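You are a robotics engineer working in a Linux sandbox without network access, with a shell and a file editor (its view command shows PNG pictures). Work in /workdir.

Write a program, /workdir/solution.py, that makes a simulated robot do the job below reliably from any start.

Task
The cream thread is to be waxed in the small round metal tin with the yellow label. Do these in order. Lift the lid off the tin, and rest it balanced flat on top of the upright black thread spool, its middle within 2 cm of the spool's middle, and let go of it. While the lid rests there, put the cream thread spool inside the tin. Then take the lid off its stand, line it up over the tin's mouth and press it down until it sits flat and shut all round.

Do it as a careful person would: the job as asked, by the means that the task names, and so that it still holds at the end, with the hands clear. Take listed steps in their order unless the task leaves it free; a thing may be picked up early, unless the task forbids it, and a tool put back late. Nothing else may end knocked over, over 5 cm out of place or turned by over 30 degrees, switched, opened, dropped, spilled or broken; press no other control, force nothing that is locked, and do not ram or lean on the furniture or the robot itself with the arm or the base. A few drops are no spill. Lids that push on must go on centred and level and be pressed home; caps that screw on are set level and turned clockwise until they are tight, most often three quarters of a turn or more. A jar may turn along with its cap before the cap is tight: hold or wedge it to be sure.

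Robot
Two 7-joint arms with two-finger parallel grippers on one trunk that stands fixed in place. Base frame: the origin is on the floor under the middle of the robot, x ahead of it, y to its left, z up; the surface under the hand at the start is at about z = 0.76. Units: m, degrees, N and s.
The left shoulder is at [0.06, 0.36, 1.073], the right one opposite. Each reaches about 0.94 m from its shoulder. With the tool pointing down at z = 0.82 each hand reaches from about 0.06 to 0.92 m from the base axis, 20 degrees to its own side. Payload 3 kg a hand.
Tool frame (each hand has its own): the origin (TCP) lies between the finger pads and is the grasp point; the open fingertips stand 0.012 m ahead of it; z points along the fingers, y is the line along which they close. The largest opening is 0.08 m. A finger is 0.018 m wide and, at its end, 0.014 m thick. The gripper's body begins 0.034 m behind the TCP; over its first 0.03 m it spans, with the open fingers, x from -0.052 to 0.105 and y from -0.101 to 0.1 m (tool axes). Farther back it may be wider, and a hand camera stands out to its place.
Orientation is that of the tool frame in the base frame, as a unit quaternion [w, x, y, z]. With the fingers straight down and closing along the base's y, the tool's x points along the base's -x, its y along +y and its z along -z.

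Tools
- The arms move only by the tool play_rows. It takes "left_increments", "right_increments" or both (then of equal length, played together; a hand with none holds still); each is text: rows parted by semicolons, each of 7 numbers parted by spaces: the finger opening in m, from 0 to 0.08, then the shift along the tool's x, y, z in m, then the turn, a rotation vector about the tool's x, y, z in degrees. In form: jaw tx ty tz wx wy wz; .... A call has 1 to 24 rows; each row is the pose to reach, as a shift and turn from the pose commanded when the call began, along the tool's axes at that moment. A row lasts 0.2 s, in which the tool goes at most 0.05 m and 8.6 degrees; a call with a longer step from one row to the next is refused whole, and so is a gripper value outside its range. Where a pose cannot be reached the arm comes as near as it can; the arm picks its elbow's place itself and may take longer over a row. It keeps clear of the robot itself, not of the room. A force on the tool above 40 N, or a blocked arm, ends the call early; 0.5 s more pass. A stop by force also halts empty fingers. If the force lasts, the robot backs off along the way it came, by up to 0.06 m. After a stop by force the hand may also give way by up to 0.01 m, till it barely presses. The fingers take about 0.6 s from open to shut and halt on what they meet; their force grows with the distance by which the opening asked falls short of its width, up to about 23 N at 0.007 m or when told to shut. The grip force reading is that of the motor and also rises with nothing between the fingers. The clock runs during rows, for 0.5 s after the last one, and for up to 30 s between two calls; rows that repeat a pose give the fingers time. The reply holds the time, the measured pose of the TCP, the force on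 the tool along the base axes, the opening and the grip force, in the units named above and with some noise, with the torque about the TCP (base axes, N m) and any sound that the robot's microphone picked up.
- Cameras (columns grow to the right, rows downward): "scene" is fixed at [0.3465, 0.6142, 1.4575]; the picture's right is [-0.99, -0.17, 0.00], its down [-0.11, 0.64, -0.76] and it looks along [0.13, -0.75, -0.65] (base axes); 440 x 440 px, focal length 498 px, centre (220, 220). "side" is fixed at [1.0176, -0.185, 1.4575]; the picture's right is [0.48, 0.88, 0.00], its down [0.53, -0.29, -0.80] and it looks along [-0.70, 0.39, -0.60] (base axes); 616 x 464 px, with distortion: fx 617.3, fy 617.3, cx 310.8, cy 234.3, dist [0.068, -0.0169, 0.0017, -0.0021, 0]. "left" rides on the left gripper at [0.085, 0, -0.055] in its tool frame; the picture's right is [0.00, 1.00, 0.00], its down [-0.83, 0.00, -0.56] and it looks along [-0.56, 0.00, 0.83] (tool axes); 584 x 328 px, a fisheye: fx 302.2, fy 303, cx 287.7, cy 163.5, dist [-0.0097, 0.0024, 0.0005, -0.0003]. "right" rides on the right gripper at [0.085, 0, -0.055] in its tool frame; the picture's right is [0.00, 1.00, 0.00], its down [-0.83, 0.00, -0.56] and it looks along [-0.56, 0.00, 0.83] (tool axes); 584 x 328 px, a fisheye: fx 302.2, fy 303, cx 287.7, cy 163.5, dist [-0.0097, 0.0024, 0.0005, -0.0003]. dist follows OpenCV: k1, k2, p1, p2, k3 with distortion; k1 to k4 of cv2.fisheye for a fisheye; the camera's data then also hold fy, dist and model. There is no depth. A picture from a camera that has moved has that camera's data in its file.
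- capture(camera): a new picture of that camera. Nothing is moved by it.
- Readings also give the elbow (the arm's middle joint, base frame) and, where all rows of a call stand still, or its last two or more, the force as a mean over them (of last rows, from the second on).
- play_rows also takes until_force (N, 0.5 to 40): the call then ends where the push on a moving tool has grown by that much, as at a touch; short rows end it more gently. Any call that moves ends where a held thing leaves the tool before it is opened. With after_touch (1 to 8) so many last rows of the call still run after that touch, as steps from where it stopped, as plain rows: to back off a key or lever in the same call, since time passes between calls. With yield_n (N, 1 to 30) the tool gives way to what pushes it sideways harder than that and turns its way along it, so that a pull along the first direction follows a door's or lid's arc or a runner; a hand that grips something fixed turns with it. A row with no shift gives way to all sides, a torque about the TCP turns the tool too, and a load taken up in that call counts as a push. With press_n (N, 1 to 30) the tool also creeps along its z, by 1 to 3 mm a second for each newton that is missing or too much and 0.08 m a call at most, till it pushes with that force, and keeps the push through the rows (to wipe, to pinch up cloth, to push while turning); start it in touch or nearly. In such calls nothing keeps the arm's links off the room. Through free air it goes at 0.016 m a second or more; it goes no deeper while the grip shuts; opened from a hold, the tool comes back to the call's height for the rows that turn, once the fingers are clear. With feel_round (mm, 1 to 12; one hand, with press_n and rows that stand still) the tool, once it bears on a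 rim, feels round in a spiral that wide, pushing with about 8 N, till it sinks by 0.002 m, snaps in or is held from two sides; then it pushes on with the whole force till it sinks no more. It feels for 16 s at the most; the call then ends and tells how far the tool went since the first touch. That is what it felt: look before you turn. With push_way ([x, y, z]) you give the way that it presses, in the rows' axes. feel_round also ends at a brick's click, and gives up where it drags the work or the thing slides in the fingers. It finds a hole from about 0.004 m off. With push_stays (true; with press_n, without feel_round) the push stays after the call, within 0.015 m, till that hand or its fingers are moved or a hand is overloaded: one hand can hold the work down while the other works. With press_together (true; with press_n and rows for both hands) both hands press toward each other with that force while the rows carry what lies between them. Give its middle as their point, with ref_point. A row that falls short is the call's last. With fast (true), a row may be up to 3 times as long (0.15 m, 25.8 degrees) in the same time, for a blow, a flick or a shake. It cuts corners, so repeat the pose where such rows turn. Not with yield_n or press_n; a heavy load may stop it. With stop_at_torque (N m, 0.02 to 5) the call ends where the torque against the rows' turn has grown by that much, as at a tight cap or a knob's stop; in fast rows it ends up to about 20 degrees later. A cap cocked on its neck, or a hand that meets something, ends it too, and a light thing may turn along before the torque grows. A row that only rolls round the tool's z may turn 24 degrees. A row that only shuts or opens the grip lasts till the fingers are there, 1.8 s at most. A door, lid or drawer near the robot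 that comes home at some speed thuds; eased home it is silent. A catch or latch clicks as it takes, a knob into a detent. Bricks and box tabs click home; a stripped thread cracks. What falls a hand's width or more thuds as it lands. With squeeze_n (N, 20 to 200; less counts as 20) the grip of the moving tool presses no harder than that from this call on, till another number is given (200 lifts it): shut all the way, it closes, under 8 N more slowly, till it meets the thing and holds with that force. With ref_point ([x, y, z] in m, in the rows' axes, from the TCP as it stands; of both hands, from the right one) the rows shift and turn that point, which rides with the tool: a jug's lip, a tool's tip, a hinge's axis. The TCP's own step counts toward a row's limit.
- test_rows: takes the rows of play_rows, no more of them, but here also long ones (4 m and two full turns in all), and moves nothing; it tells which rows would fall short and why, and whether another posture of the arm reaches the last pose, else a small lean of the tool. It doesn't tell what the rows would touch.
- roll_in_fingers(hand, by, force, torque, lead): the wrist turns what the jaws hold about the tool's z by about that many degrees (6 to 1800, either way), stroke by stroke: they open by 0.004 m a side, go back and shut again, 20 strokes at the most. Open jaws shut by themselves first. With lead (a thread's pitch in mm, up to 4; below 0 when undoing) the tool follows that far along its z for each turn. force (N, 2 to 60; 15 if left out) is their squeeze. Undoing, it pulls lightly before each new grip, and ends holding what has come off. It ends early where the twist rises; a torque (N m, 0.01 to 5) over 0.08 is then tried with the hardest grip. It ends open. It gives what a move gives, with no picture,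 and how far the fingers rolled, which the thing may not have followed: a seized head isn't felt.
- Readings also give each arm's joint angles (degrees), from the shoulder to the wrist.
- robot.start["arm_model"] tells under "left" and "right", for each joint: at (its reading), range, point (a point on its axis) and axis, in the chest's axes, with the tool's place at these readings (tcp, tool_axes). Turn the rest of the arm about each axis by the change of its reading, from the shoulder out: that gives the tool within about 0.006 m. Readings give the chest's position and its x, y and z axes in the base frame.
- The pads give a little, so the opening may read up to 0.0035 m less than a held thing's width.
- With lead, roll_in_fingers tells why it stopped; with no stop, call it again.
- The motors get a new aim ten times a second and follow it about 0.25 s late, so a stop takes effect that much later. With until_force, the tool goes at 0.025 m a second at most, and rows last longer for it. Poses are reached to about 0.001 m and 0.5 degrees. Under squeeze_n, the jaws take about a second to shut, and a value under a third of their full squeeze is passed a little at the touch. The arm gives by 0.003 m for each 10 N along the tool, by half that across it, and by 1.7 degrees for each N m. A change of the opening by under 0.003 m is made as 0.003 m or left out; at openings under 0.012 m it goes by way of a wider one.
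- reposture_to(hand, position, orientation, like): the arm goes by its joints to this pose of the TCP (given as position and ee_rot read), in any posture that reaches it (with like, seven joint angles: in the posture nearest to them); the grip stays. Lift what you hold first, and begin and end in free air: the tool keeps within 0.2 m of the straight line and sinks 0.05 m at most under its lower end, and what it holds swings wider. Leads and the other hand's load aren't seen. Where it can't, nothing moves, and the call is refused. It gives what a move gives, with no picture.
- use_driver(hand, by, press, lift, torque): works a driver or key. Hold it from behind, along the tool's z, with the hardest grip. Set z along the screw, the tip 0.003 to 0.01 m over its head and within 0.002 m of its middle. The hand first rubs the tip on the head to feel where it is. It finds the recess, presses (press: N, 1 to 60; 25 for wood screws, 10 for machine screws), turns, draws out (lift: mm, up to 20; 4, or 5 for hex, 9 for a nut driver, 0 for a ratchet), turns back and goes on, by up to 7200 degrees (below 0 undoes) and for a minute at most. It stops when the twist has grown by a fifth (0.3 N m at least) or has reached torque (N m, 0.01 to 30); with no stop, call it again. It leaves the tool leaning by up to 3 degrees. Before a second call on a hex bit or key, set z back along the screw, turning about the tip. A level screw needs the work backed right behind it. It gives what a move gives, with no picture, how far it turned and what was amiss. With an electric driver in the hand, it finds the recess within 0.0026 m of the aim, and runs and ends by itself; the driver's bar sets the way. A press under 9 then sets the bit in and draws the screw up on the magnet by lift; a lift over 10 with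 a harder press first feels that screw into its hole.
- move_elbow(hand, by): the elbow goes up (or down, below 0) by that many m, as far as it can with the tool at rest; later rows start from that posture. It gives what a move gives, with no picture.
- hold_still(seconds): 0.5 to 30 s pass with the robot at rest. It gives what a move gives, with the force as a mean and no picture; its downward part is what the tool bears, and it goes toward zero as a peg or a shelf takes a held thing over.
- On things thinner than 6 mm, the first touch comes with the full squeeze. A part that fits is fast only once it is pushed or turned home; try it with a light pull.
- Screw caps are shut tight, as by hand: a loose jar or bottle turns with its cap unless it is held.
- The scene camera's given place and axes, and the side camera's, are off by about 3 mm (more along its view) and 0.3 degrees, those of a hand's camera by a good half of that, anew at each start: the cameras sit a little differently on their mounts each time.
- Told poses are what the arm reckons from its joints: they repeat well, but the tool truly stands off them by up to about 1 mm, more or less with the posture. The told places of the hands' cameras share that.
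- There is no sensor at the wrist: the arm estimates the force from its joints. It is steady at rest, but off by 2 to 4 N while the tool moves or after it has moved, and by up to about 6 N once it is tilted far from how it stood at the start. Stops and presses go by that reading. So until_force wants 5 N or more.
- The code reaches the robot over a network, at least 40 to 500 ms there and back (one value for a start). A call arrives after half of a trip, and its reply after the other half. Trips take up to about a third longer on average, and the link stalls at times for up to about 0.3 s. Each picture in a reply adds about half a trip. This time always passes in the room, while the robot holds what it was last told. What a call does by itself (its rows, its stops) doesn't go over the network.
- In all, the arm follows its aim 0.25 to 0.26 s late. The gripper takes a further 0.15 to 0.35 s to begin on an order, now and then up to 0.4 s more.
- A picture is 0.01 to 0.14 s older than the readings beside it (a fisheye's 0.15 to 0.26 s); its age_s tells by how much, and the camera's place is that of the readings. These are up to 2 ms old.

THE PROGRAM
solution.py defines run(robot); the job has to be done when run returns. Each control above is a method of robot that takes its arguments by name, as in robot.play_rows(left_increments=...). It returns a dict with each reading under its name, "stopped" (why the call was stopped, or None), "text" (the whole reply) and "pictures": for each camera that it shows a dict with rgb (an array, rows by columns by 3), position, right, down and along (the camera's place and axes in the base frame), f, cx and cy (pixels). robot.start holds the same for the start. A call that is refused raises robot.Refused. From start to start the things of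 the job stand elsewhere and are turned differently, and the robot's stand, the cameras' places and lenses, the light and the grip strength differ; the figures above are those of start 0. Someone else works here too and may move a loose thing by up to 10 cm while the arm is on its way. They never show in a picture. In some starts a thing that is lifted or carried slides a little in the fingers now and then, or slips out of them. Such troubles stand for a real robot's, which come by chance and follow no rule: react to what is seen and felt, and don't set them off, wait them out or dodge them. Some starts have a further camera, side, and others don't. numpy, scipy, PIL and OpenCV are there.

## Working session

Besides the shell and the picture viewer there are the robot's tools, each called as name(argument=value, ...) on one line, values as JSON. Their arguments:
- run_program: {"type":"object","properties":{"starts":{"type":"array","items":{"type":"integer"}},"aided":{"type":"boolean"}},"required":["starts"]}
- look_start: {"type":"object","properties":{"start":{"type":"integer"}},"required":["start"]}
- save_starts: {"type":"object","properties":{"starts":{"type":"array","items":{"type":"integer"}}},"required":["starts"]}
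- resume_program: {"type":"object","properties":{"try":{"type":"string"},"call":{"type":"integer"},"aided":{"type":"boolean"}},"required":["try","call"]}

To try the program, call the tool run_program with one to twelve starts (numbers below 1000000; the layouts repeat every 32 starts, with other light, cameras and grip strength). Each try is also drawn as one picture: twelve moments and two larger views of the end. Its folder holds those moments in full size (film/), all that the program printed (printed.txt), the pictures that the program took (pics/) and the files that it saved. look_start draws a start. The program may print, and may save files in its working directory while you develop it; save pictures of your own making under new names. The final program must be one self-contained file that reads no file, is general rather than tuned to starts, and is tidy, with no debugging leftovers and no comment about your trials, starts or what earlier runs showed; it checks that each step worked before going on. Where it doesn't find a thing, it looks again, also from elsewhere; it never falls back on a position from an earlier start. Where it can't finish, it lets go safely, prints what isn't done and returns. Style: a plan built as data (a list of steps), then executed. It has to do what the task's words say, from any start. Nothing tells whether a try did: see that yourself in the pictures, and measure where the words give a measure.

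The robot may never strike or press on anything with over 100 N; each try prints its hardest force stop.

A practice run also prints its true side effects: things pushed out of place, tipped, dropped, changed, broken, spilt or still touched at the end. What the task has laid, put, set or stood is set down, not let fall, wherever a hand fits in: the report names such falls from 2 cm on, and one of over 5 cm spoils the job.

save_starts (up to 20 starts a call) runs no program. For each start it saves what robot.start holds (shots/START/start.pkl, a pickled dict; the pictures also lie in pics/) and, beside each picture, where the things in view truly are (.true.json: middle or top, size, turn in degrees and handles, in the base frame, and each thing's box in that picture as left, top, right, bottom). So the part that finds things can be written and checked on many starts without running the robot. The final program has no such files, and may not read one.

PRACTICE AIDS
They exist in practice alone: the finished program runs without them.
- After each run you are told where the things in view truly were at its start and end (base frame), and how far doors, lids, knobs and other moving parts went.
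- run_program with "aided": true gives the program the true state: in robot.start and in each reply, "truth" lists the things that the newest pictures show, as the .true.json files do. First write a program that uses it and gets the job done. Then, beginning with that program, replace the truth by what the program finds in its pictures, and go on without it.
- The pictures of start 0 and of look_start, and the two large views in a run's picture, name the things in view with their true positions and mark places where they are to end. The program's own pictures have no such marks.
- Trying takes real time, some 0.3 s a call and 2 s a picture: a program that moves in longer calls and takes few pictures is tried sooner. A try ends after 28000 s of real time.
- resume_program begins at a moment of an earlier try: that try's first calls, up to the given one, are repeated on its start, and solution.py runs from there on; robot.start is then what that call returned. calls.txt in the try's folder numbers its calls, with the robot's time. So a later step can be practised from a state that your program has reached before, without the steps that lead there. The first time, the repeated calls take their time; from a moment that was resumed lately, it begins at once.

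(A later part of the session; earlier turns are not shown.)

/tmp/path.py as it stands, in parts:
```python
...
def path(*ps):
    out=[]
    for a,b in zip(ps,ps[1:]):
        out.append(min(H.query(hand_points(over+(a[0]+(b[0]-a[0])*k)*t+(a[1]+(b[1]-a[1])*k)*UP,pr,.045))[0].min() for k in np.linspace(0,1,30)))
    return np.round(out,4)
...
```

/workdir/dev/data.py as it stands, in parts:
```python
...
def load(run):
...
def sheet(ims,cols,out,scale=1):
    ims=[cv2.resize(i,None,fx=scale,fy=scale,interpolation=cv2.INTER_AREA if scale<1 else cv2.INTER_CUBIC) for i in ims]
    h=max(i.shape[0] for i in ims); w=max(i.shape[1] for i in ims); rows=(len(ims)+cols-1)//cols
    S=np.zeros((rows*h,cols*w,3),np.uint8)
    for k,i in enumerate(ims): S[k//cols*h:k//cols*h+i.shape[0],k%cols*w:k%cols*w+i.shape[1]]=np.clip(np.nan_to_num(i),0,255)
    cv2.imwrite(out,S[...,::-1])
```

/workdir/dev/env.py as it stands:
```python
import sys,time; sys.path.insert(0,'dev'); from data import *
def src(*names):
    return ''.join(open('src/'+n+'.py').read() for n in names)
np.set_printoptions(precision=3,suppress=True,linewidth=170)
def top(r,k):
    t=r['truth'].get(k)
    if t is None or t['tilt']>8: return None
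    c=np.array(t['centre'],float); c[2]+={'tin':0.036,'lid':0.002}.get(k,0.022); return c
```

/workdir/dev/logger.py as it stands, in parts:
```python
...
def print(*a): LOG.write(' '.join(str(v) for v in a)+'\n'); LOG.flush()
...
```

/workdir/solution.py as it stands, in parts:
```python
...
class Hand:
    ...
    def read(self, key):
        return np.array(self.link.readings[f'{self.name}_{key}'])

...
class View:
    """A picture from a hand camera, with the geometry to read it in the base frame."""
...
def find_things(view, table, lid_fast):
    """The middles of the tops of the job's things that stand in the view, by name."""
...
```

```bash
cd /workdir && cat src/e_job.py
```

```text
# ---------------------------------------------------------------- the job

class Job:
    """What is known of the things, and the steps that work on them."""

    def __init__(self, robot):
        self.link = Link(robot)
        self.hands = [Hand(self.link, name) for name in HANDS]
        self.places = {}                # the middle of each thing's top, by name
        self.table = TABLE
        self.spool_axis = 0.0           # the heading of the cream spool, if it lies on its side
        self.lid_normal = UP            # the way that the lid's top faces
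        self.gauger = None              # the hand that felt the height of the shut lid

    @property
    def lid_fast(self):
        """The lid pops as it leaves its seat and snaps as it takes again."""
        return self.link.sounds[-1:] != ['pop']

    @property
    def lid_stand(self):
        """The name of what the lid lies flat on, if that is the tin or the black spool."""
        for name, radius in (('tin', TIN_R), ('black', SPOOL_R)):
            if name in self.places and self.lid_normal[2] > 0.9:
                offset = self.places['lid'] - self.places[name]
                if np.hypot(*offset[:2]) < radius and abs(offset[2] - 0.004) < 0.012:
                    return name
        return None

    # ------------------------------------------------------------ looking

    def observe(self, hand):
        """Takes a picture with the hand's camera and notes the things that stand in it."""
        view = hand.look()
        seen = find_things(view, self.table, self.lid_fast)
        if hand.load:
            seen.pop(hand.load.name, None)
        for name, other in itertools.permutations(SPOOLS, 2):     # a half-hidden spool may look like another
            if name in seen and other in self.places and distance(seen[name], self.places[other]) < SPOOL_R:
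                del seen[name]
        if 'lid' in seen:
            self.lid_normal = UP
            if seen['lid'][2] > self.table + TIN_H:
                seen['tin'] = at(seen['lid'], self.table + TIN_H)
        self.places.update(seen)
        if hand.load is None:
            self.note_fallen(view, 'lid' in seen)
        elif hand.load.name == 'lid':
            self.follow_lid(hand, view)

    def note_fallen(self, view, dot_seen):
        """Looks for the cream spool and the lid as they may lie after a fall, unless they are known to stand."""
        spool = 'cream' not in self.places and find_lying_spool(view, self.table)
        if spool:
            self.places['cream'], self.spool_axis = spool[0] + SPOOL_R * UP, spool[1]
        if not self.lid_fast and ('lid' not in self.places or dot_seen and self.lid_stand is None):
            leaning = (find_leaning_lid(view, self.table, self.places[name]) for name in SPOOLS if name in self.places)
            lid = next(filter(None, leaning), None) or find_fallen_lid(view, self.table)
            if lid and (not dot_seen or tilt(lid[1]) > ASKEW):
                self.places['lid'], self.lid_normal = lid

    def follow_lid(self, hand, view):
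        """Notes where the lid sits in the fingers, if the view shows it."""
        tcp = hand.read('position')
        top = tcp + hand.rot @ hand.load.offset
        dot = find_dot(view, top[2])
        if dot is not None and np.linalg.norm(dot - top) < 0.02:
            hand.load = hand.load._replace(offset=hand.rot.T @ (dot - tcp))

    def outlooks(self):
        """Poses for a search: above where the hands are, then along lanes over the whole bench."""
        for hand in self.hands:
            if hand.aim and not hand.parked:
                yield [(hand, at(hand.position + back * hand.rot[:, 0], SWEEP_Z), hand.rot) for back in (0.0, 0.12)]
        for lane, hand in itertools.product(SWEEP_LANES, self.hands):
            yield [(hand, np.array([x, hand.side * lane, SWEEP_Z]), orientation(0, lean)) for x, lean in SWEEP_STATIONS]

    def look_for(self, *names):
        """Searches with the hand cameras till the named things are seen. Returns those that are not."""
        for outlooks in self.outlooks():
            if all(name in self.places for name in names):
                break
            for hand, position, rot in outlooks:
                q = hand.arm.posture(position, rot)
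                if q is not None:
                    self.take_turn(hand).travel(position, rot, q, jaw=0.0)
                    self.observe(hand)
        return [name for name in names if name not in self.places]

    def search(self, *names):
        missing = self.look_for(*names)
        if missing:
            raise Setback(f'not found: {", ".join(missing)}')

    def sight(self, hand, name, within=0.02):
        """Where the thing is now; it is a setback if it is not about where it was."""
        before, home = self.places.pop(name), hand.position
        self.observe(hand)
        for aside in (0.02, -0.02):
            if name not in self.places:
                hand.go_near(home + aside * hand.rot[:, 1] + 0.02 * UP)
                self.observe(hand)
                hand.go_near(home)
        if name not in self.places:
            raise Setback(f'the {name} is no longer where it was')
        if np.linalg.norm(self.places[name] - before) > within:
            raise Setback(f'the {name} has moved')
        return self.places[name]

    def calibrate(self, hand, name):
        """Measures how the camera sits on the hand, from several views of one thing."""
        rot, place, sightings = hand.rot, self.places[name], []
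        for roll, above, angle in ((0, 0.01, 46), (-40, 0.04, 40), (-40, 0.09, 22), (40, 0.09, 22), (40, 0.02, 44)):
            turned = rot @ Rotation.from_euler('z', roll, degrees=True).as_matrix()
            position = look_pose(place, turned, self.carry_height(turned) + above, angle)
            if hand.arm.leads_to(position, turned, hand.joints):
                hand.go(position, turned)
                view = hand.look()
                point = find_things(view, self.table, self.lid_fast).get(name)
                if point is not None and np.linalg.norm(point - place) < 0.008:
                    sightings.append((view, point))
        hand.go(at(place, max(hand.position[2], self.carry_height(rot) + 0.02)), rot)
        if len(sightings) >= 3:
            hand.mount = fit_mount(sightings)

    # ------------------------------------------------------------ choosing how to reach

    def room(self, position, rot, jaw, ignoring):
        """How far the hand in this pose keeps from the things, and its body from the bench."""
        radii = {'tin': TIN_R, 'lid': LID_R}
        obstacles = [Cylinder(place[:2], radii.get(name, SPOOL_R), place[2])
                     for name, place in self.places.items() if name not in ignoring]
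        points = hand_points(position, rot, jaw)
        return min(clearance(points, obstacles), points[:len(HAND_BODY), 2].min() - self.table)

    def carry_height(self, rot):
        """The TCP's height at which the whole hand passes over the tin."""
        return self.table + SHUT_H + 0.014 - hand_points(np.zeros(3), rot, OPEN)[:, 2].min()

    def stance(self, hand, lean, stop, before):
        """The best orientation for a grip at this stop; it follows on from the stance before, if there is one."""
        options = []
        for azimuth in range(-170, 181, 10):
            rot = orientation(azimuth, lean)
            position = pinch_pose(stop.xy, stop.tip_z, rot)
            room = self.room(position, rot, stop.jaw, stop.ignoring)
            turn = 0 if before is None else angle_between(before.rot, rot)
            if room > 0.003 and turn < 100 and skew(azimuth, stop.headings) < 35:
                cost = (1500 * max(0.0, 0.015 - room) + 0.08 * abs(azimuth) + 0.03 * turn + hand.doubt(position, rot)
                        + 0.04 * skew(azimuth, stop.headings) ** 2)
                options.append((cost, position, rot))
        for cost, position, rot in sorted(options, key=lambda option: option[0]):
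            q = hand.arm.posture(position, rot) if before is None else hand.arm.solve(position, rot, before.q)
            if q is None or hand.arm.slack(q) < 8:
                continue
            over = [look_pose(at(stop.xy, stop.tip_z), rot, height, 22) for height in (stop.tip_z + 0.08, TRAVEL_Z)]
            if all(hand.arm.solve(place, rot, q) is not None for place in (*over, at(position, stop.tip_z + 0.1))):
                return Stance(cost + hand.arm.strain(q), lean, rot, q)
        return None

    def reach(self, *stops, hands=None, favourite=None):
        """The hand and its stance at each stop, with one lean for all so that a carried thing stays level."""
        options = []
        for lean, hand in itertools.product(LEANS, hands or self.hands):
            if any(cost < LEANS[lean] for cost, _, _ in options):
                break
            stances = []
            for stop in stops:
                stances.append(self.stance(hand, lean, stop, stances[-1] if stances else None))
                if stances[-1] is None:
                    break
            else:
                cost = np.mean([stance.cost for stance in stances]) + LEANS[lean] + 4 * (hand.mount is None)
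                options.append((cost + 30 * (favourite not in (None, hand)), hand, stances))
        if not options:
            raise Setback('neither hand can reach there')
        return min(options, key=lambda option: option[0])[1:]

    def take_turn(self, hand):
        """Parks the other hand, so that this one has the bench to itself."""
        for other in self.hands:
            if other is not hand:
                other.park()
        return hand

    def approach(self, hand, stance, name, jaw):
        """Comes over a thing, looking from high up and again from close by. Returns its place."""
        self.take_turn(hand).travel(look_pose(self.places[name], stance.rot, TRAVEL_Z, 22), stance.rot, stance.q, jaw)
        place = self.sight(hand, name, 0.03)
        if hand.mount is None and self.gauger:
            self.calibrate(hand, name)
        angle = np.clip(22 - stance.lean, 16, 38) if name == 'lid' and not self.lid_stand else 38
        hand.go_near(look_pose(place, stance.rot, max(self.carry_height(stance.rot), place[2] + 0.06), angle))
        return self.sight(hand, name)

    def descend(self, hand, stop, above):
        """Brings the fingertips straight down to this far above the stop, if there is still room for the hand."""
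        goal = pinch_pose(stop.xy, stop.tip_z, hand.rot)
        if self.room(goal, hand.rot, stop.jaw, stop.ignoring) < 0.001:
            raise Setback('something has come in the way')
        hand.go(at(goal, hand.position[2]))
        hand.way_out = (above + 0.03) * UP
        hand.go(goal + above * UP, pace=0.005, until_force=10)

    def pick_up(self, hand, name, height):
        """Lifts the thing that the fingers have closed on."""
        offset = hand.rot.T @ (self.places.pop(name) - hand.read('position')) * [1, 0, 1]
        hand.load, hand.way_out = Load(name, hand.gap, hand.position, height, hand.rot, offset), np.zeros(3)
        hand.go(at(hand.position, height))

    # ------------------------------------------------------------ opening the tin

    def top_stop(self):
        return Stop(self.places['lid'], self.table + SHUT_H, 0.0, ('lid', 'tin'))

    def over_lid(self):
        """Brings a hand with shut fingers over the lid, the one that gauged it if that can be."""
        self.search('lid', 'tin')
        hand, (stance,) = self.reach(self.top_stop(), favourite=self.gauger)
        return hand, self.approach(hand, stance, 'lid', 0.0)

    def gauge_tin(self):
        """Feels the height of the shut lid: the measure for all grips, and for the lid when it is back."""
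        self.search('lid', 'tin', 'black', 'cream')
        hand, _ = self.over_lid()
        self.descend(hand, self.top_stop(), 0.015)
        height = hand.touch(0.03)
        hand.let_go()
        if height is None:
            raise Setback('the fingers did not meet the lid')
        self.table, self.gauger = height - SHUT_H, hand

    def hold_poses(self, azimuth):
        """The poses of the hand that holds the tin from one side and of the one that pinches its lid."""
        tin, pull_rot = self.places['tin'], orientation(azimuth + 180, 42)
        return ((at(tin - 0.008 * heading(azimuth), self.table + 0.061), orientation(azimuth, 63, camera_ahead=True)),
                (pinch_pose(tin, self.table + TIN_H, pull_rot), pull_rot))

    def hold_room(self, azimuth):
        (hold, hold_rot), pull = self.hold_poses(azimuth)
        way_in = [(hold - back * heading(azimuth), hold_rot) for back in (0.0, 0.025, 0.05)]
        return min(self.room(*pose, OPEN, ('tin', 'lid')) for pose in (*way_in, pull))

    def hold_plan(self):
        """Which hand holds the tin, toward which azimuth, and the postures of both arms."""
        options = []
        for (holder, puller), azimuth in itertools.product((self.hands, self.hands[::-1]), range(-135, 136, 15)):
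            room, (hold, pull) = self.hold_room(azimuth), self.hold_poses(azimuth)
            back = 0.045 * heading(azimuth)
            hold_q = holder.folded_arm.posture(*hold, at(hold[0] - back, TRAVEL_Z)) if room > 0.003 else None
            pull_q = puller.folded_arm.posture(*pull, at(pull[0] + back, TRAVEL_Z)) if hold_q is not None else None
            if pull_q is None:
                continue
            holding, pulling = holder.arm.balls(hold_q), puller.arm.balls(pull_q)
            space = min(between(holding, pulling), between(holding, puller.arm.balls(puller.parking[2])) - 0.05,
                        *(clearance(centres, [POLE], radii) for centres, radii in (holding, pulling)))
            if space > 0.02:
                cost = (holder.arm.strain(hold_q) + puller.arm.strain(pull_q)
                        + holder.doubt(*hold) + puller.doubt(*pull) + 30 * max(0.0, 0.2 - heading(azimuth)[0])
                        + 300 * max(0.0, 0.08 - space) + 1500 * max(0.0, 0.012 - room))
                options.append((cost, holder, puller, azimuth, hold_q, pull_q))
        if not options:
            raise Setback('there is no room to hold the tin')
        return min(options, key=lambda option: option[0])[1:]

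    def loosen_lid(self):
        """One hand holds the tin down while the other pulls the lid out of its seat and leaves it lying on it."""
        if not self.lid_fast:
            return
        _, lid = self.over_lid()
        holder, puller, azimuth, hold_q, pull_q = self.hold_plan()
        (hold, hold_rot), (_, pull_rot) = self.hold_poses(azimuth)
        toward = heading(azimuth)

        self.take_turn(holder).travel(at(hold - 0.05 * toward, TRAVEL_Z + 0.01), hold_rot, hold_q, OPEN)
        self.sight(holder, 'lid')
        holder.go(hold - 0.05 * toward + 0.05 * UP)
        self.sight(holder, 'lid', 0.012)
        if self.hold_room(azimuth) < 0:
            raise Setback('something has come in the way')
< truncated lines 283-292 >
...ard + UP)
        puller.go(over + 0.045 * (toward + UP))
        puller.go(over + 0.015 * (toward + UP))
        puller.go(over)
        self.pull_lid(puller, lid)
        for hand in (puller, holder):
            hand.let_go()
            hand.park()
        if self.lid_fast:
            raise Setback('the lid did not come loose')

    def pull_lid(self, hand, lid):
        """Feels for the lid's top, pinches its rim and pulls till it pops."""
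        top = hand.touch(0.014)
        if top is None:
            raise Setback('the fingers did not meet the lid')
        hand.go(hand.position + 0.005 * UP)
        hand.set_jaw(OPEN)
        seat = pinch_pose(lid, top - 0.0038, hand.rot)
        hand.land(seat)
        hand.set_jaw(0.0, squeeze_n=200)
        for lift in (0.007, 0.015):
            if self.lid_fast and hand.gap > 0.06:
                hand.move(seat + lift * UP, pace=0.0015, dwell=2)
        if hand.gap > 0.06:
            hand.move(seat + 0.004 * UP, pace=0.004)
        hand.set_jaw(OPEN)
        hand.go(hand.position + 0.012 * UP)

    # ------------------------------------------------------------ moving the lid

    def lid_stop(self, stand):
        """Where the fingertips are when they hold the lid on the tin or on the black spool."""
        height = {'tin': LOOSE_H - 0.005, 'black': SPOOL_H + LID_H - LID_GRIP}[stand]
        return Stop(self.places[stand], self.table + height, OPEN, ('lid', stand))

    def outlook(self, hand, name, rot):
        """The TCP's place from which the camera sees the thing while the lid hangs beside it, over the bench."""
        over = look_pose(self.places[name], rot, self.carry_height(rot) + 0.01, 26)
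        aside = {'tin': 0.072, 'black': 0.05}[name] * rot[:, 1]
        return min(over - aside, over + aside,
                   key=lambda place: (hand.arm.posture(place, rot) is None, distance(place, hand.position)))

    def taking_stop(self):
        """Where the fingertips are when they grip the lid as it lies now; a leaning lid is taken where it is level."""
        lid, normal = self.places['lid'], self.lid_normal
        if self.lid_stand:
            return self.lid_stop(self.lid_stand)._replace(xy=lid)
        uphill = bearing(-normal * normal[2])
        headings = () if tilt(normal) <= ASKEW else (uphill,) if tilt(normal) > 35 else (uphill, uphill + 180)
        return Stop(lid, max(self.table, lid[2] - LID_GRIP), OPEN, ('lid',), headings)

    def grip_lid(self, hand, stance):
        """Closes the fingers on the lid's rim."""
        normal = self.lid_normal
        lid = self.approach(hand, stance, 'lid', OPEN)
        if normal @ self.lid_normal < 0.9 or (tilt(normal) > ASKEW) != (tilt(self.lid_normal) > ASKEW):
            raise Setback('the lid lies another way than it seemed')
        stop = self.taking_stop()
        tip_z = stop.tip_z
        self.descend(hand, stop, 0.012)
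        if not self.lid_stand and not stop.headings:
            tip_z = (hand.touch(0.018) or tip_z) + 0.0003
        for higher in (0.0, 0.0008, 0.0016):
            hand.land(pinch_pose(lid, tip_z + higher, hand.rot))
            if hand.set_jaw(0.0, squeeze_n=20) < 0.0703 or self.lid_stand != 'tin':
                break
            hand.set_jaw(OPEN)
        if not 0.064 < hand.gap < 0.0706:
            raise Setback('the lid is not in the grip')

    def take_lid(self, target):
        """Lifts the lid from where it lies. Returns the hand and its stance for the target."""
        on_tin = self.lid_stand == 'tin'
        if on_tin:
            self.loosen_lid()
        hand, (taking, laying) = self.reach(self.taking_stop(), self.lid_stop(target))
        self.grip_lid(hand, taking)
        self.pick_up(hand, 'lid', self.carry_height(hand.rot))
        if on_tin:
            hand.go_near(self.outlook(hand, 'tin', hand.rot))
            self.sight(hand, 'tin', np.inf)     # it must not have come up with the lid
        return hand, laying

    def level_lid(self):
        """Finds the lid and its stands. If it has fallen against something, draws it away so that it lies flat."""
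        self.search('lid', 'tin', 'black')
        if tilt(self.lid_normal) <= ASKEW:
            return
        hand, (stance,) = self.reach(self.taking_stop())
        self.grip_lid(hand, stance)
        lid, normal = self.places.pop('lid'), self.lid_normal
        away = (0.02 + 2 * LID_R * (1 - abs(normal[2]))) * heading(bearing(normal * normal[2]))
        hand.go(hand.position + 0.002 * UP)
        hand.go(hand.position + away, pace=0.005, until_force=10)
        hand.let_go()
        hand.go_near(look_pose(lid + away, hand.rot, TRAVEL_Z, 22))
        self.observe(hand)
        self.search('lid')
        if tilt(self.lid_normal) > ASKEW:
            raise Setback('the lid still lies askew')

    def passing_plan(self):
        """The hand that takes the upturned lid and the one that lays it on the tin, each with its stance."""
        options = []
        for giver, taker in (self.hands, self.hands[::-1]):
            with contextlib.suppress(Setback):
                _, (taking,) = self.reach(self.taking_stop(), hands=[giver])
                _, (laying,) = self.reach(self.lid_stop('tin'), hands=[taker])
                cost = taking.cost + laying.cost + 2 * LEANS[taking.lean] + LEANS[laying.lean]
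                options.append((cost, giver, taking, taker, laying))
        if not options:
            raise Setback('the hands cannot pass the lid on to the tin')
        return min(options, key=lambda option: option[0])[1:]

    def turn_lid(self):
        """Passes the upturned lid from hand to hand. Returns the one that has it then, and its stance for the tin."""
        giver, taking, taker, laying = self.passing_plan()
        self.grip_lid(giver, taking)
        self.pick_up(giver, 'lid', self.carry_height(giver.rot))
        giver.travel(*giver.meeting_pose(taking.lean, LID_H), 0.0)
        position, rot, q = taker.meeting_pose(laying.lean, LID_GRIP)
        back = np.array([0.0, 0.08 * taker.side, 0.0])
        taker.travel(position + back, rot, q, OPEN)
        taker.way_out = back
        giver.go()
        taker.go(position, pace=0.01, until_force=10)
        if not 0.064 < taker.set_jaw(0.0, squeeze_n=20) < 0.0706:
            raise Setback('the lid is not in the grip of the other hand')
        stop = self.lid_stop('tin')
        origin = pinch_pose(stop.xy, self.table + TIN_H + 0.002, laying.rot)
        offset = laying.rot.T @ (at(stop.xy, LID_GRIP) - pinch_pose(stop.xy, 0.0, laying.rot))
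        taker.load = Load('lid', taker.gap, origin, self.carry_height(laying.rot), laying.rot, offset)
        taker.way_out, giver.way_out, giver.load = np.zeros(3), -back, None
        giver.let_go()
        giver.park()
        taker.travel(at(self.outlook(taker, 'tin', laying.rot), TRAVEL_Z), laying.rot, laying.q, 0.0)
        self.lid_normal = UP
        return taker, laying

    def rest_lid(self):
        """Lays the lid flat on the black spool."""
        self.level_lid()
        if self.lid_normal[2] < 0:
            self.lay_lid()
        hand, laying = self.take_lid('black')
        hand.go_near(self.outlook(hand, 'black', laying.rot), laying.rot)
        top = self.sight(hand, 'black', 0.03) + LID_H * UP
        rest = top - hand.rot @ hand.load.offset
        hand.go(at(rest, self.carry_height(hand.rot)))
        hand.go(rest + 0.008 * UP, pace=0.005, until_force=10)
        touched = hand.touch(0.014)
        hand.check_hold()
        if touched is None:
            raise Setback('the lid did not come down on the black spool')
        hand.load, hand.way_out = None, 0.03 * UP
        hand.go(hand.position + 0.001 * UP)
        hand.let_go()
        self.places['lid'] = top
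        hand.go_near(look_pose(top, hand.rot, self.carry_height(hand.rot) + 0.02, 38))
        self.sight(hand, 'lid', 0.009)

    def lay_lid(self):
        """Lays the lid on the tin's mouth, centred and without pressing it."""
        self.level_lid()
        hand, laying = self.take_lid('tin') if self.lid_normal[2] > 0 else self.turn_lid()
        outlook = self.outlook(hand, 'tin', laying.rot)
        hand.go_near(outlook, laying.rot)
        top = at(self.sight(hand, 'tin', 0.03), self.table + LOOSE_H)
        rest = top + 0.002 * UP - hand.rot @ hand.load.offset
        rest[2] += max(0.0, self.table + TIN_H + 0.002 - tip_height(rest, hand.rot))
        hand.go(at(rest, self.carry_height(hand.rot)))
        hand.land(rest, sideways=0.0007)
        hand.load, hand.way_out = None, 0.02 * UP
        hand.let_go()
        self.places['lid'] = top
        hand.go_near(outlook)
        if distance(self.sight(hand, 'lid'), top) > 0.0022:
            raise Setback('the lid lies off centre')

    def press_lid(self):
        """Drives the lid home with a firm push in its middle, and feels that it sits as low as it did all round."""
        hand, lid = self.over_lid()
        if self.lid_stand != 'tin':
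            raise Setback('the lid is not on the tin', back_to=Job.lay_lid)
        shut = self.table + SHUT_H
        give = 0.003 + 0.018 * distance(lid, hand.arm.base) ** 2     # the arm is softer the farther it reaches
        self.descend(hand, self.top_stop(), 0.012)
        for depth in (give, 1.5 * give):
            if not self.lid_fast:
                hand.move(pinch_pose(lid, shut - depth, hand.rot), pace=(0.012 + depth) / 2, dwell=3)
                hand.go(pinch_pose(lid, shut + 0.012, hand.rot), dwell=2)
        if not self.lid_fast:
            raise Setback('the lid did not snap shut', back_to=Job.lay_lid)
        heights = []
        for azimuth in (0, 120, 240):
            hand.go(pinch_pose(lid + 0.02 * heading(azimuth), shut + 0.005, hand.rot))
            heights.append(hand.touch(0.009))
            hand.go(at(hand.position, hand.position[2] + 0.006))
        if None in heights or max(heights) > shut + 0.0008:
            raise Setback('the lid has caught without going home', back_to=Job.lay_lid)

    # ------------------------------------------------------------ the cream spool

    def mouth_stop(self):
        return Stop(self.places['tin'], self.table + TIN_H - MOUTH_DEPTH, 0.031, ('tin',))

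    def spool_stop(self):
        """Where the fingertips are when they hold the cream spool: by its top, or across it if it lies."""
        spool = self.places['cream']
        if spool[2] > self.table + 0.035:
            return Stop(spool, spool[2] - 0.009, 0.052, ('cream',))
        return Stop(spool, self.table + 0.009, 0.052, ('cream',), (self.spool_axis, self.spool_axis + 180))

    def lower_spool(self):
        """Takes the cream spool, lowers it as far into the tin as the fingers go, and frees it there."""
        hand, (taking, lowering) = self.reach(self.spool_stop(), self.mouth_stop())
        self.approach(hand, taking, 'cream', 0.052)
        stop = self.spool_stop()
        if skew(bearing(hand.rot[:, 0]), stop.headings) > 40:
            raise Setback('the cream spool lies another way than it seemed')
        self.descend(hand, stop, 0.0)
        if not 0.012 < hand.set_jaw(0.0, squeeze_n=20) < 0.031:
            raise Setback('the cream spool is not in the grip')
        height = hand.position[2] + TIN_H + 0.015
        self.pick_up(hand, 'cream', height)
        hand.go_near(look_pose(self.places['tin'], lowering.rot, height, 27), lowering.rot)
        self.sight(hand, 'tin', 0.03)
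        self.descend(hand, self.mouth_stop(), MOUTH_DEPTH + 0.002)
        hand.move(hand.position - (MOUTH_DEPTH + 0.002) * UP, pace=0.003, until_force=7)
        hand.check_hold()
        if tip_height(hand.position, hand.rot) > self.table + TIN_H - 0.003:
            raise Setback('the cream spool does not go into the tin')
        hand.set_jaw(0.031)
        if hand.set_jaw(0.0) > 0.005:
            hand.set_jaw(0.034)
            hand.go(hand.position + 0.012 * UP, pace=0.004)
            if hand.set_jaw(0.0) > 0.005:
                raise Setback('the cream spool has stayed between the fingers')
        hand.load = None
        self.leave_tin(hand)

    def feel_for_spool(self):
        """Feels whether the cream spool, which is nowhere to be seen, lies under the wax already."""
        hand, (stance,) = self.reach(self.mouth_stop())
        self.approach(hand, stance, 'tin', 0.0)
        self.descend(hand, self.mouth_stop(), MOUTH_DEPTH)
        felt = hand.touch(TIN_H - 0.021)
        self.leave_tin(hand)
        if felt is None:
            raise Setback('the cream spool is neither on the bench nor in the tin')

    def leave_tin(self, hand):
        hand.way_out = np.zeros(3)
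        hand.go(at(hand.position, self.carry_height(hand.rot)), pace=0.02)

    def load_tin(self):
        """Puts the cream spool in the open tin while the lid rests on the black spool."""
        self.search('tin', 'black', 'lid')
        if self.lid_stand != 'black':
            raise Setback('the lid is not on the black spool', back_to=Job.rest_lid)
        if self.look_for('cream'):
            self.feel_for_spool()
        else:
            self.lower_spool()

    # ------------------------------------------------------------ ending

    def let_go(self):
        for hand in sorted(self.hands, key=lambda hand: (hand.load is not None, -hand.position[2])):
            with contextlib.suppress(Setback):
                (self.take_turn(hand) if hand.load else hand).let_go()

    def recover(self):
        """After a setback: lets go safely, and takes against the poses that led to it."""
        for hand in self.hands:
            if hand.aim and not hand.parked:
                hand.doubts.append(hand.aim)
        self.let_go()

    def clear_hands(self):
        self.let_go()
        for hand in sorted(self.hands, key=lambda hand: -hand.position[2]):
            hand.park()


Step = namedtuple('Step', 'name action')

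PLAN = [
    Step('find and gauge the tin', Job.gauge_tin),
    Step('pull the lid loose', Job.loosen_lid),
    Step('rest the lid on the black spool', Job.rest_lid),
    Step('put the cream spool in the tin', Job.load_tin),
    Step('lay the lid on the tin', Job.lay_lid),
    Step('press the lid shut', Job.press_lid),
    Step('take the hands away', Job.clear_hands),
]
TRIES = 8


def run(robot):
    job, setbacks, index = Job(robot), Counter(), 0
    while index < len(PLAN):
        step = PLAN[index]
        try:
            step.action(job)
            print(f'done: {step.name}')
            index += 1
        except Setback as setback:
            print(f'{step.name}: {setback}')
            job.recover()
            setbacks[step] += 1
            index = [planned.action for planned in PLAN].index(setback.back_to or step.action)
            if setbacks[step] >= TRIES:
                print('not done: ' + '; '.join(planned.name for planned in PLAN[index:]))
                with contextlib.suppress(Setback):
                    job.clear_hands()
                return
```

```bash
cd /workdir && python - <<'E'
import glob
for d in sorted(glob.glob('runs/058_start*')):
    L=[l.split() for l in open(d+'/calls.txt') if l.strip()]
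    k=max(i for i,l in enumerate(L) if l[3]=='capture')
    t=[float(l[1]) for l in L]
    print(d[-8:], 'durations after last picture:', [round(t[i]-t[i-1],1) for i in range(k+1,k+8)])
E
for d in runs/058_start*; do cmp -s $d/solution.py solution.py || echo differs $d; done
```

```text
start189 durations after last picture: [1.2, 2.2, 1.2, 1.2, 0.8, 1.6, 1.1]
start190 durations after last picture: [1.2, 2.2, 1.6, 1.2, 0.8, 1.6, 1.2]
start191 durations after last picture: [1.3, 2.2, 1.6, 1.2, 0.9, 1.5, 1.1]
start192 durations after last picture: [1.4, 2.4, 1.7, 1.3, 1.1, 1.8, 1.3]
start193 durations after last picture: [1.3, 2.3, 1.7, 1.3, 0.9, 1.6, 1.4]
start196 durations after last picture: [1.2, 2.2, 1.6, 1.2, 0.8, 1.7, 1.2]
start207 durations after last picture: [1.3, 2.4, 1.7, 1.3, 1.0, 1.9, 1.4]
start208 durations after last picture: [1.3, 2.2, 1.6, 1.2, 0.8, 1.7, 1.3]
start211 durations after last picture: [1.2, 2.2, 1.5, 1.2, 0.7, 1.8, 1.1]
start216 durations after last picture: [1.4, 2.3, 1.7, 1.3, 1.0, 1.6, 1.3]
start217 durations after last picture: [1.3, 2.3, 1.7, 1.3, 0.9, 1.9, 1.4]
start244 durations after last picture: [1.3, 2.3, 1.7, 1.3, 0.8, 1.6, 1.3]
```

View /workdir/runs/058_start193/film.png

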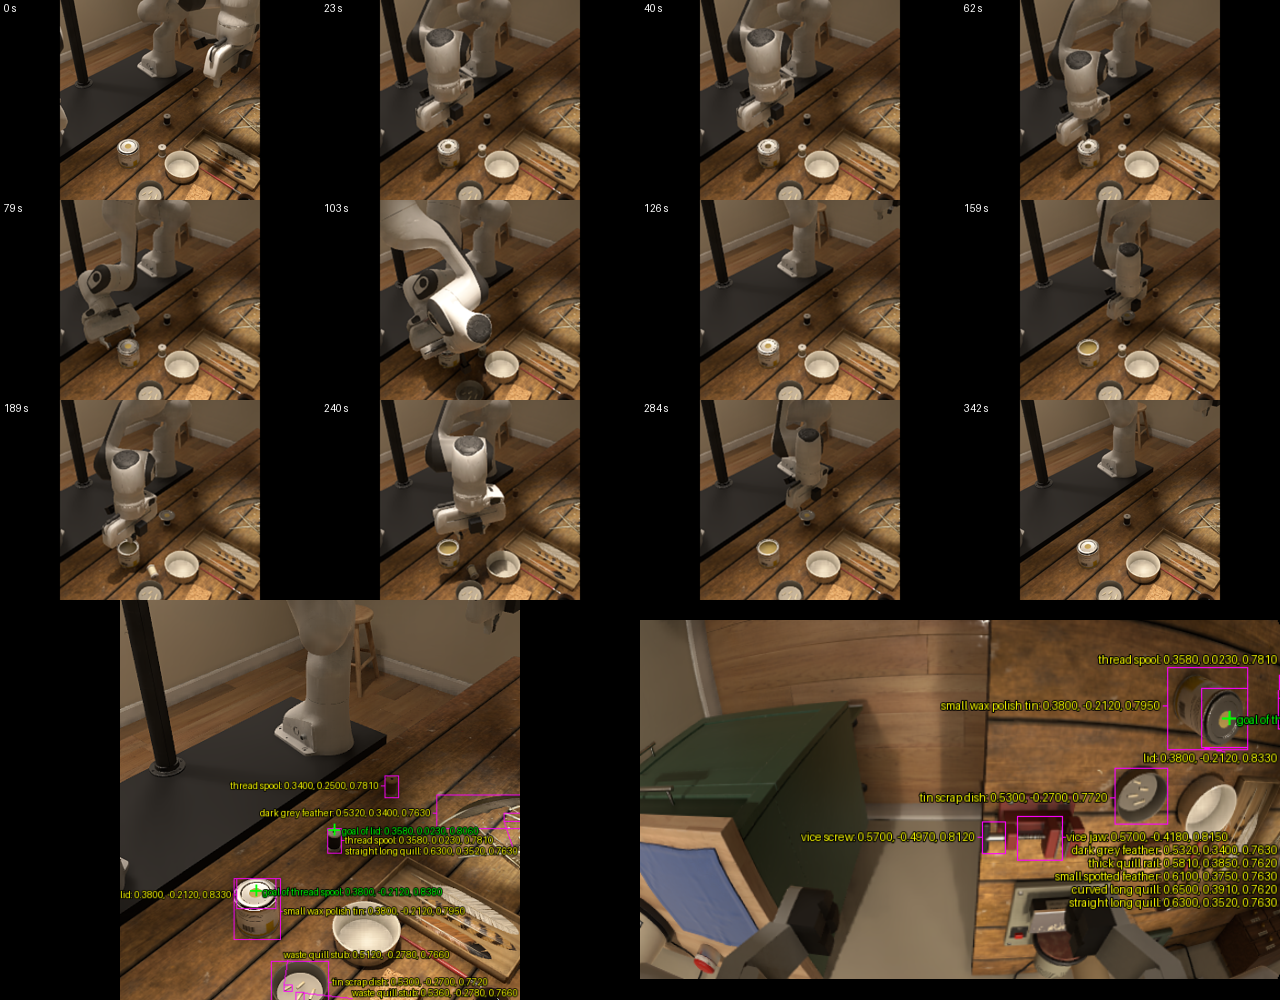

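```bash
cd /workdir && cat dev/upics.py | head -40; ls runs/058_start193/pics | head -80
```

```text
exec(open('dev/env.py').read()); exec(src('a_head','d0_view','d_see'))
run,a,b=sys.argv[1].split(':')
fs=sorted((f for f in glob.glob('runs/'+run+'/pics/*.json') if f.endswith(('left.json','right.json')) and int(a)<=int(os.path.basename(f).split('_')[0])<=int(b)),key=lambda f:int(os.path.basename(f).split('_')[0]))
ims=[]
for f in fs:
    p=json.load(open(f)); p['rgb']=cv2.imread(f[:-5]+'.png')[...,::-1].copy(); v=View(p,None); t=find_things(v,.76,False); im=p['rgb'].copy()
    for k,q in t.items():
        u=v.project(q); cv2.putText(im,k,(int(u[0])+8,int(u[1])),0,0.45,(0,255,0))
    cv2.putText(im,os.path.basename(f),(5,15),0,0.5,(0,255,255)); ims.append(im); print(os.path.basename(f),np.round(v.position,3),{k:np.round(q,3).tolist() for k,q in t.items()})
sheet(ims[:15],3,'m.png',0.85)
000_left.json
000_left.png
000_right.json
000_right.png
000_scene.json
000_scene.png
000_side.json
000_side.png
006_left.json
006_left.png
011_left.json
011_left.png
016_left.json
016_left.png
021_left.json
021_left.png
024_left.json
024_left.png
037_left.json
037_left.png
041_left.json
041_left.png
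044_left.json
044_left.png
048_left.json
048_left.png
052_left.json
052_left.png
055_left.json
055_left.png
060_left.json
060_left.png
067_left.json
067_left.png
070_left.json
070_left.png
074_left.json
074_left.png
113_left.json
113_left.png
116_left.json
116_left.png
129_left.json
129_left.png
132_left.json
132_left.png
143_left.json
143_left.png
149_left.json
149_left.png
152_left.json
152_left.png
165_left.json
165_left.png
169_left.json
169_left.png
174_left.json
174_left.png
178_left.json
178_left.png
183_left.json
183_left.png
187_left.json
187_left.png
191_left.json
191_left.png
200_left.json
200_left.png
203_left.json
203_left.png
206_left.json
206_left.png
215_left.json
215_left.png
227_left.json
227_left.png
230_left.json
230_left.png
240_left.json
240_left.png
```

```bash
cd /workdir && cat > dev/rest_check.py <<'E'
exec(open('dev/env.py').read()); exec(src('a_head','d0_view','d_see'))
black={189:(.368,.214),190:(.447,.261),191:(.423,.271),217:(.451,.155),207:(.805,.276),211:(.847,.085),244:(.375,.207),192:(.451,.139),193:(.357,.024),196:(.654,.167),208:(.573,.181),216:(.453,.126)}
ims=[]
for s,b in black.items():
    fs=sorted((f for f in glob.glob(f'runs/058_start{s}/pics/*.json') if f.endswith(('left.json','right.json'))),key=lambda f:int(os.path.basename(f).split('_')[0]))
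    hits=[]
    for f in fs:
        p=json.load(open(f)); p['rgb']=cv2.imread(f[:-5]+'.png')[...,::-1].copy(); v=View(p,None); t=find_things(v,.76,False)
        if 'lid' in t and abs(t['lid'][2]-.806)<.008 and np.hypot(*(t['lid'][:2]-b))<.04:
            hits.append((os.path.basename(f)[:3],round(1000*np.hypot(*(t['lid'][:2]-b)),1))); last=p['rgb'].copy()
    print(s,hits)
    cv2.putText(last,str(s),(5,20),0,0.7,(0,255,255),2); ims.append(last)
sheet(ims,3,'m.png',0.8)
E
python dev/rest_check.py; cmp solution.py solution_058.py && echo unchanged
```

```text
189 [('155', np.float64(5.4)), ('173', np.float64(7.6)), ('187', np.float64(4.5)), ('191', np.float64(4.9))]
190 [('235', np.float64(3.0)), ('242', np.float64(3.7)), ('245', np.float64(4.0)), ('249', np.float64(4.0)), ('255', np.float64(3.7)), ('259', np.float64(4.5)), ('286', np.float64(4.3)), ('290', np.float64(4.2))]
191 [('138', np.float64(2.1)), ('193', np.float64(0.7)), ('207', np.float64(3.8)), ('210', np.float64(1.8))]
217 [('148', np.float64(3.4)), ('178', np.float64(2.9)), ('181', np.float64(3.4))]
207 [('160', np.float64(3.6)), ('192', np.float64(3.7)), ('195', np.float64(3.4))]
211 [('157', np.float64(2.6)), ('189', np.float64(1.9)), ('192', np.float64(2.4))]
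244 [('143', np.float64(2.9)), ('191', np.float64(2.4)), ('194', np.float64(3.0))]
192 [('162', np.float64(2.8)), ('181', np.float64(1.1)), ('186', np.float64(1.2)), ('197', np.float64(1.2)), ('211', np.float64(3.2)), ('214', np.float64(2.6))]
193 [('143', np.float64(2.7)), ('149', np.float64(3.8)), ('165', np.float64(3.8)), ('169', np.float64(3.9)), ('174', np.float64(3.4)), ('227', np.float64(3.5)), ('230', np.float64(2.7))]
196 [('143', np.float64(0.2)), ('149', np.float64(1.1)), ('173', np.float64(0.1)), ('176', np.float64(0.3))]
208 [('138', np.float64(2.7)), ('168', np.float64(2.5)), ('171', np.float64(2.6))]
216 [('139', np.float64(1.6)), ('145', np.float64(4.5)), ('169', np.float64(2.0)), ('172', np.float64(1.6))]
unchanged
```

View /workdir/m.png

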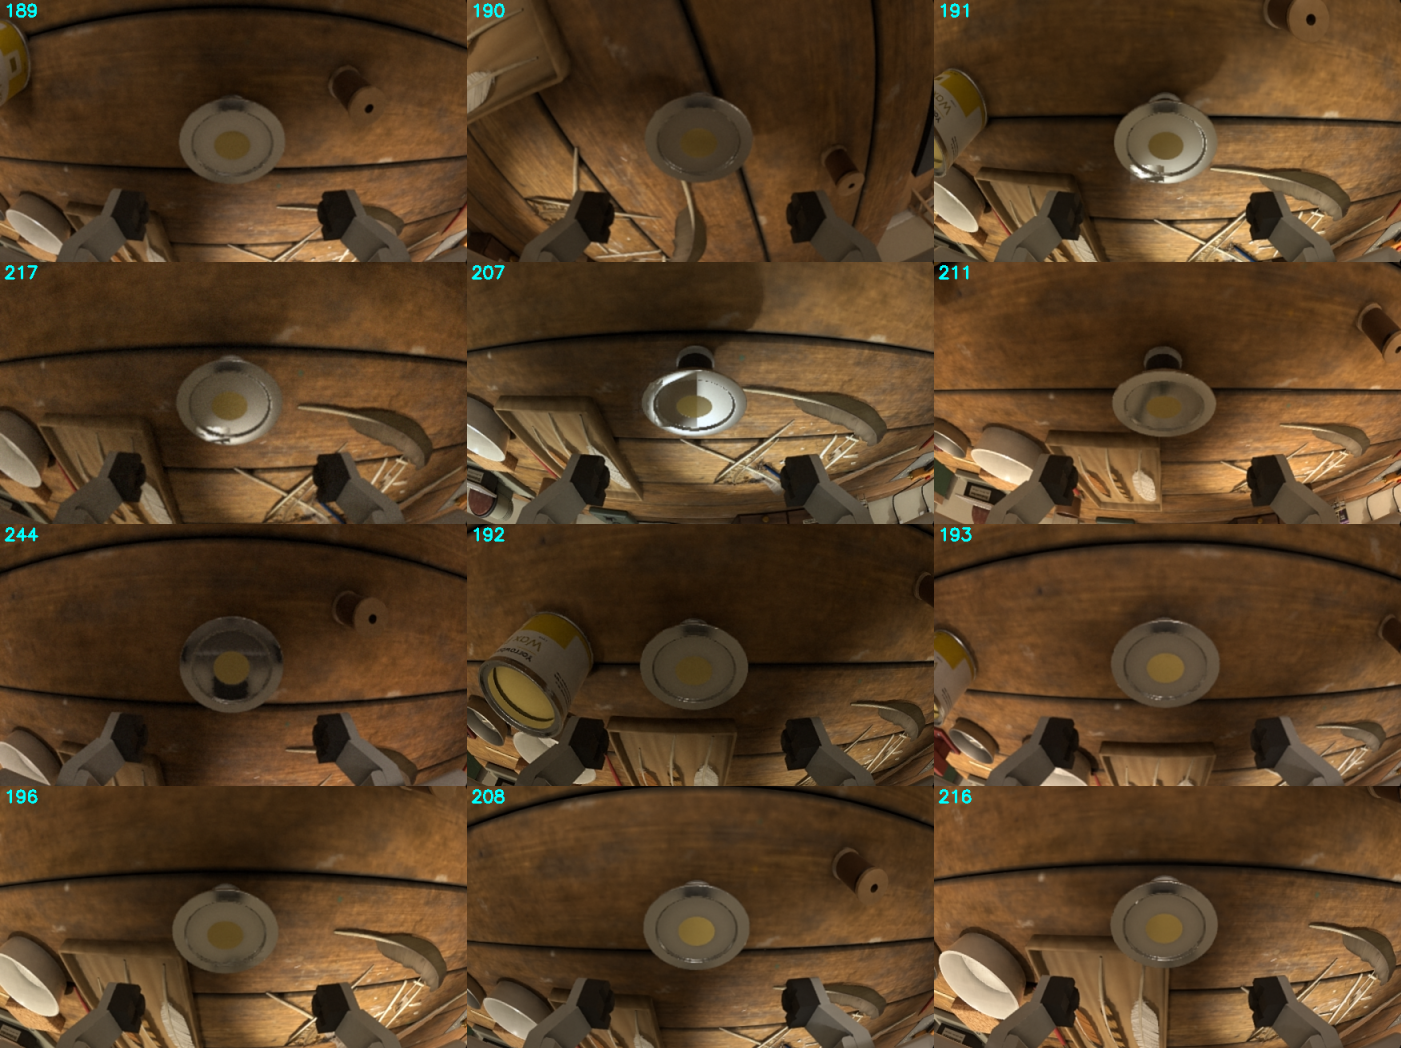

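```bash
cd /workdir; for d in runs/04[0-4]_start*; do echo $d $(grep -c '^done' $d/printed.txt) $(grep -c 'not done' $d/printed.txt) $(grep -c truth $d/solution.py); done | tail -40
```

```text
runs/040_start111 0 0 7
runs/040_start115 0 0 7
runs/040_start83 0 0 7
runs/040_start97 0 0 7
runs/041_start0 0 0 9
runs/041_start1 0 0 9
runs/041_start11 0 0 9
runs/041_start12 0 0 9
runs/041_start15 0 0 9
runs/041_start19 0 0 9
runs/041_start2 0 0 9
runs/041_start3 0 0 9
runs/041_start4 0 0 9
runs/041_start5 0 0 9
runs/041_start7 0 0 9
runs/041_start8 0 0 9
runs/042_start112 0 0 7
runs/042_start113 0 0 7
runs/042_start114 0 0 7
runs/042_start128 0 0 7
runs/042_start129 0 0 7
runs/042_start130 0 0 7
runs/042_start131 0 0 7
runs/042_start132 0 0 7
runs/042_start133 0 0 7
runs/042_start134 0 0 7
runs/042_start143 0 0 7
runs/042_start147 0 0 7
runs/043_start20 1 1 0
runs/043_start21 7 0 0
runs/043_start22 7 0 0
runs/043_start23 7 0 0
runs/043_start24 7 0 0
runs/043_start25 7 0 0
runs/043_start26 7 0 0
runs/043_start27 1 1 0
runs/043_start28 7 0 0
runs/043_start29 7 0 0
runs/043_start30 7 0 0
runs/043_start31 7 0 0
```

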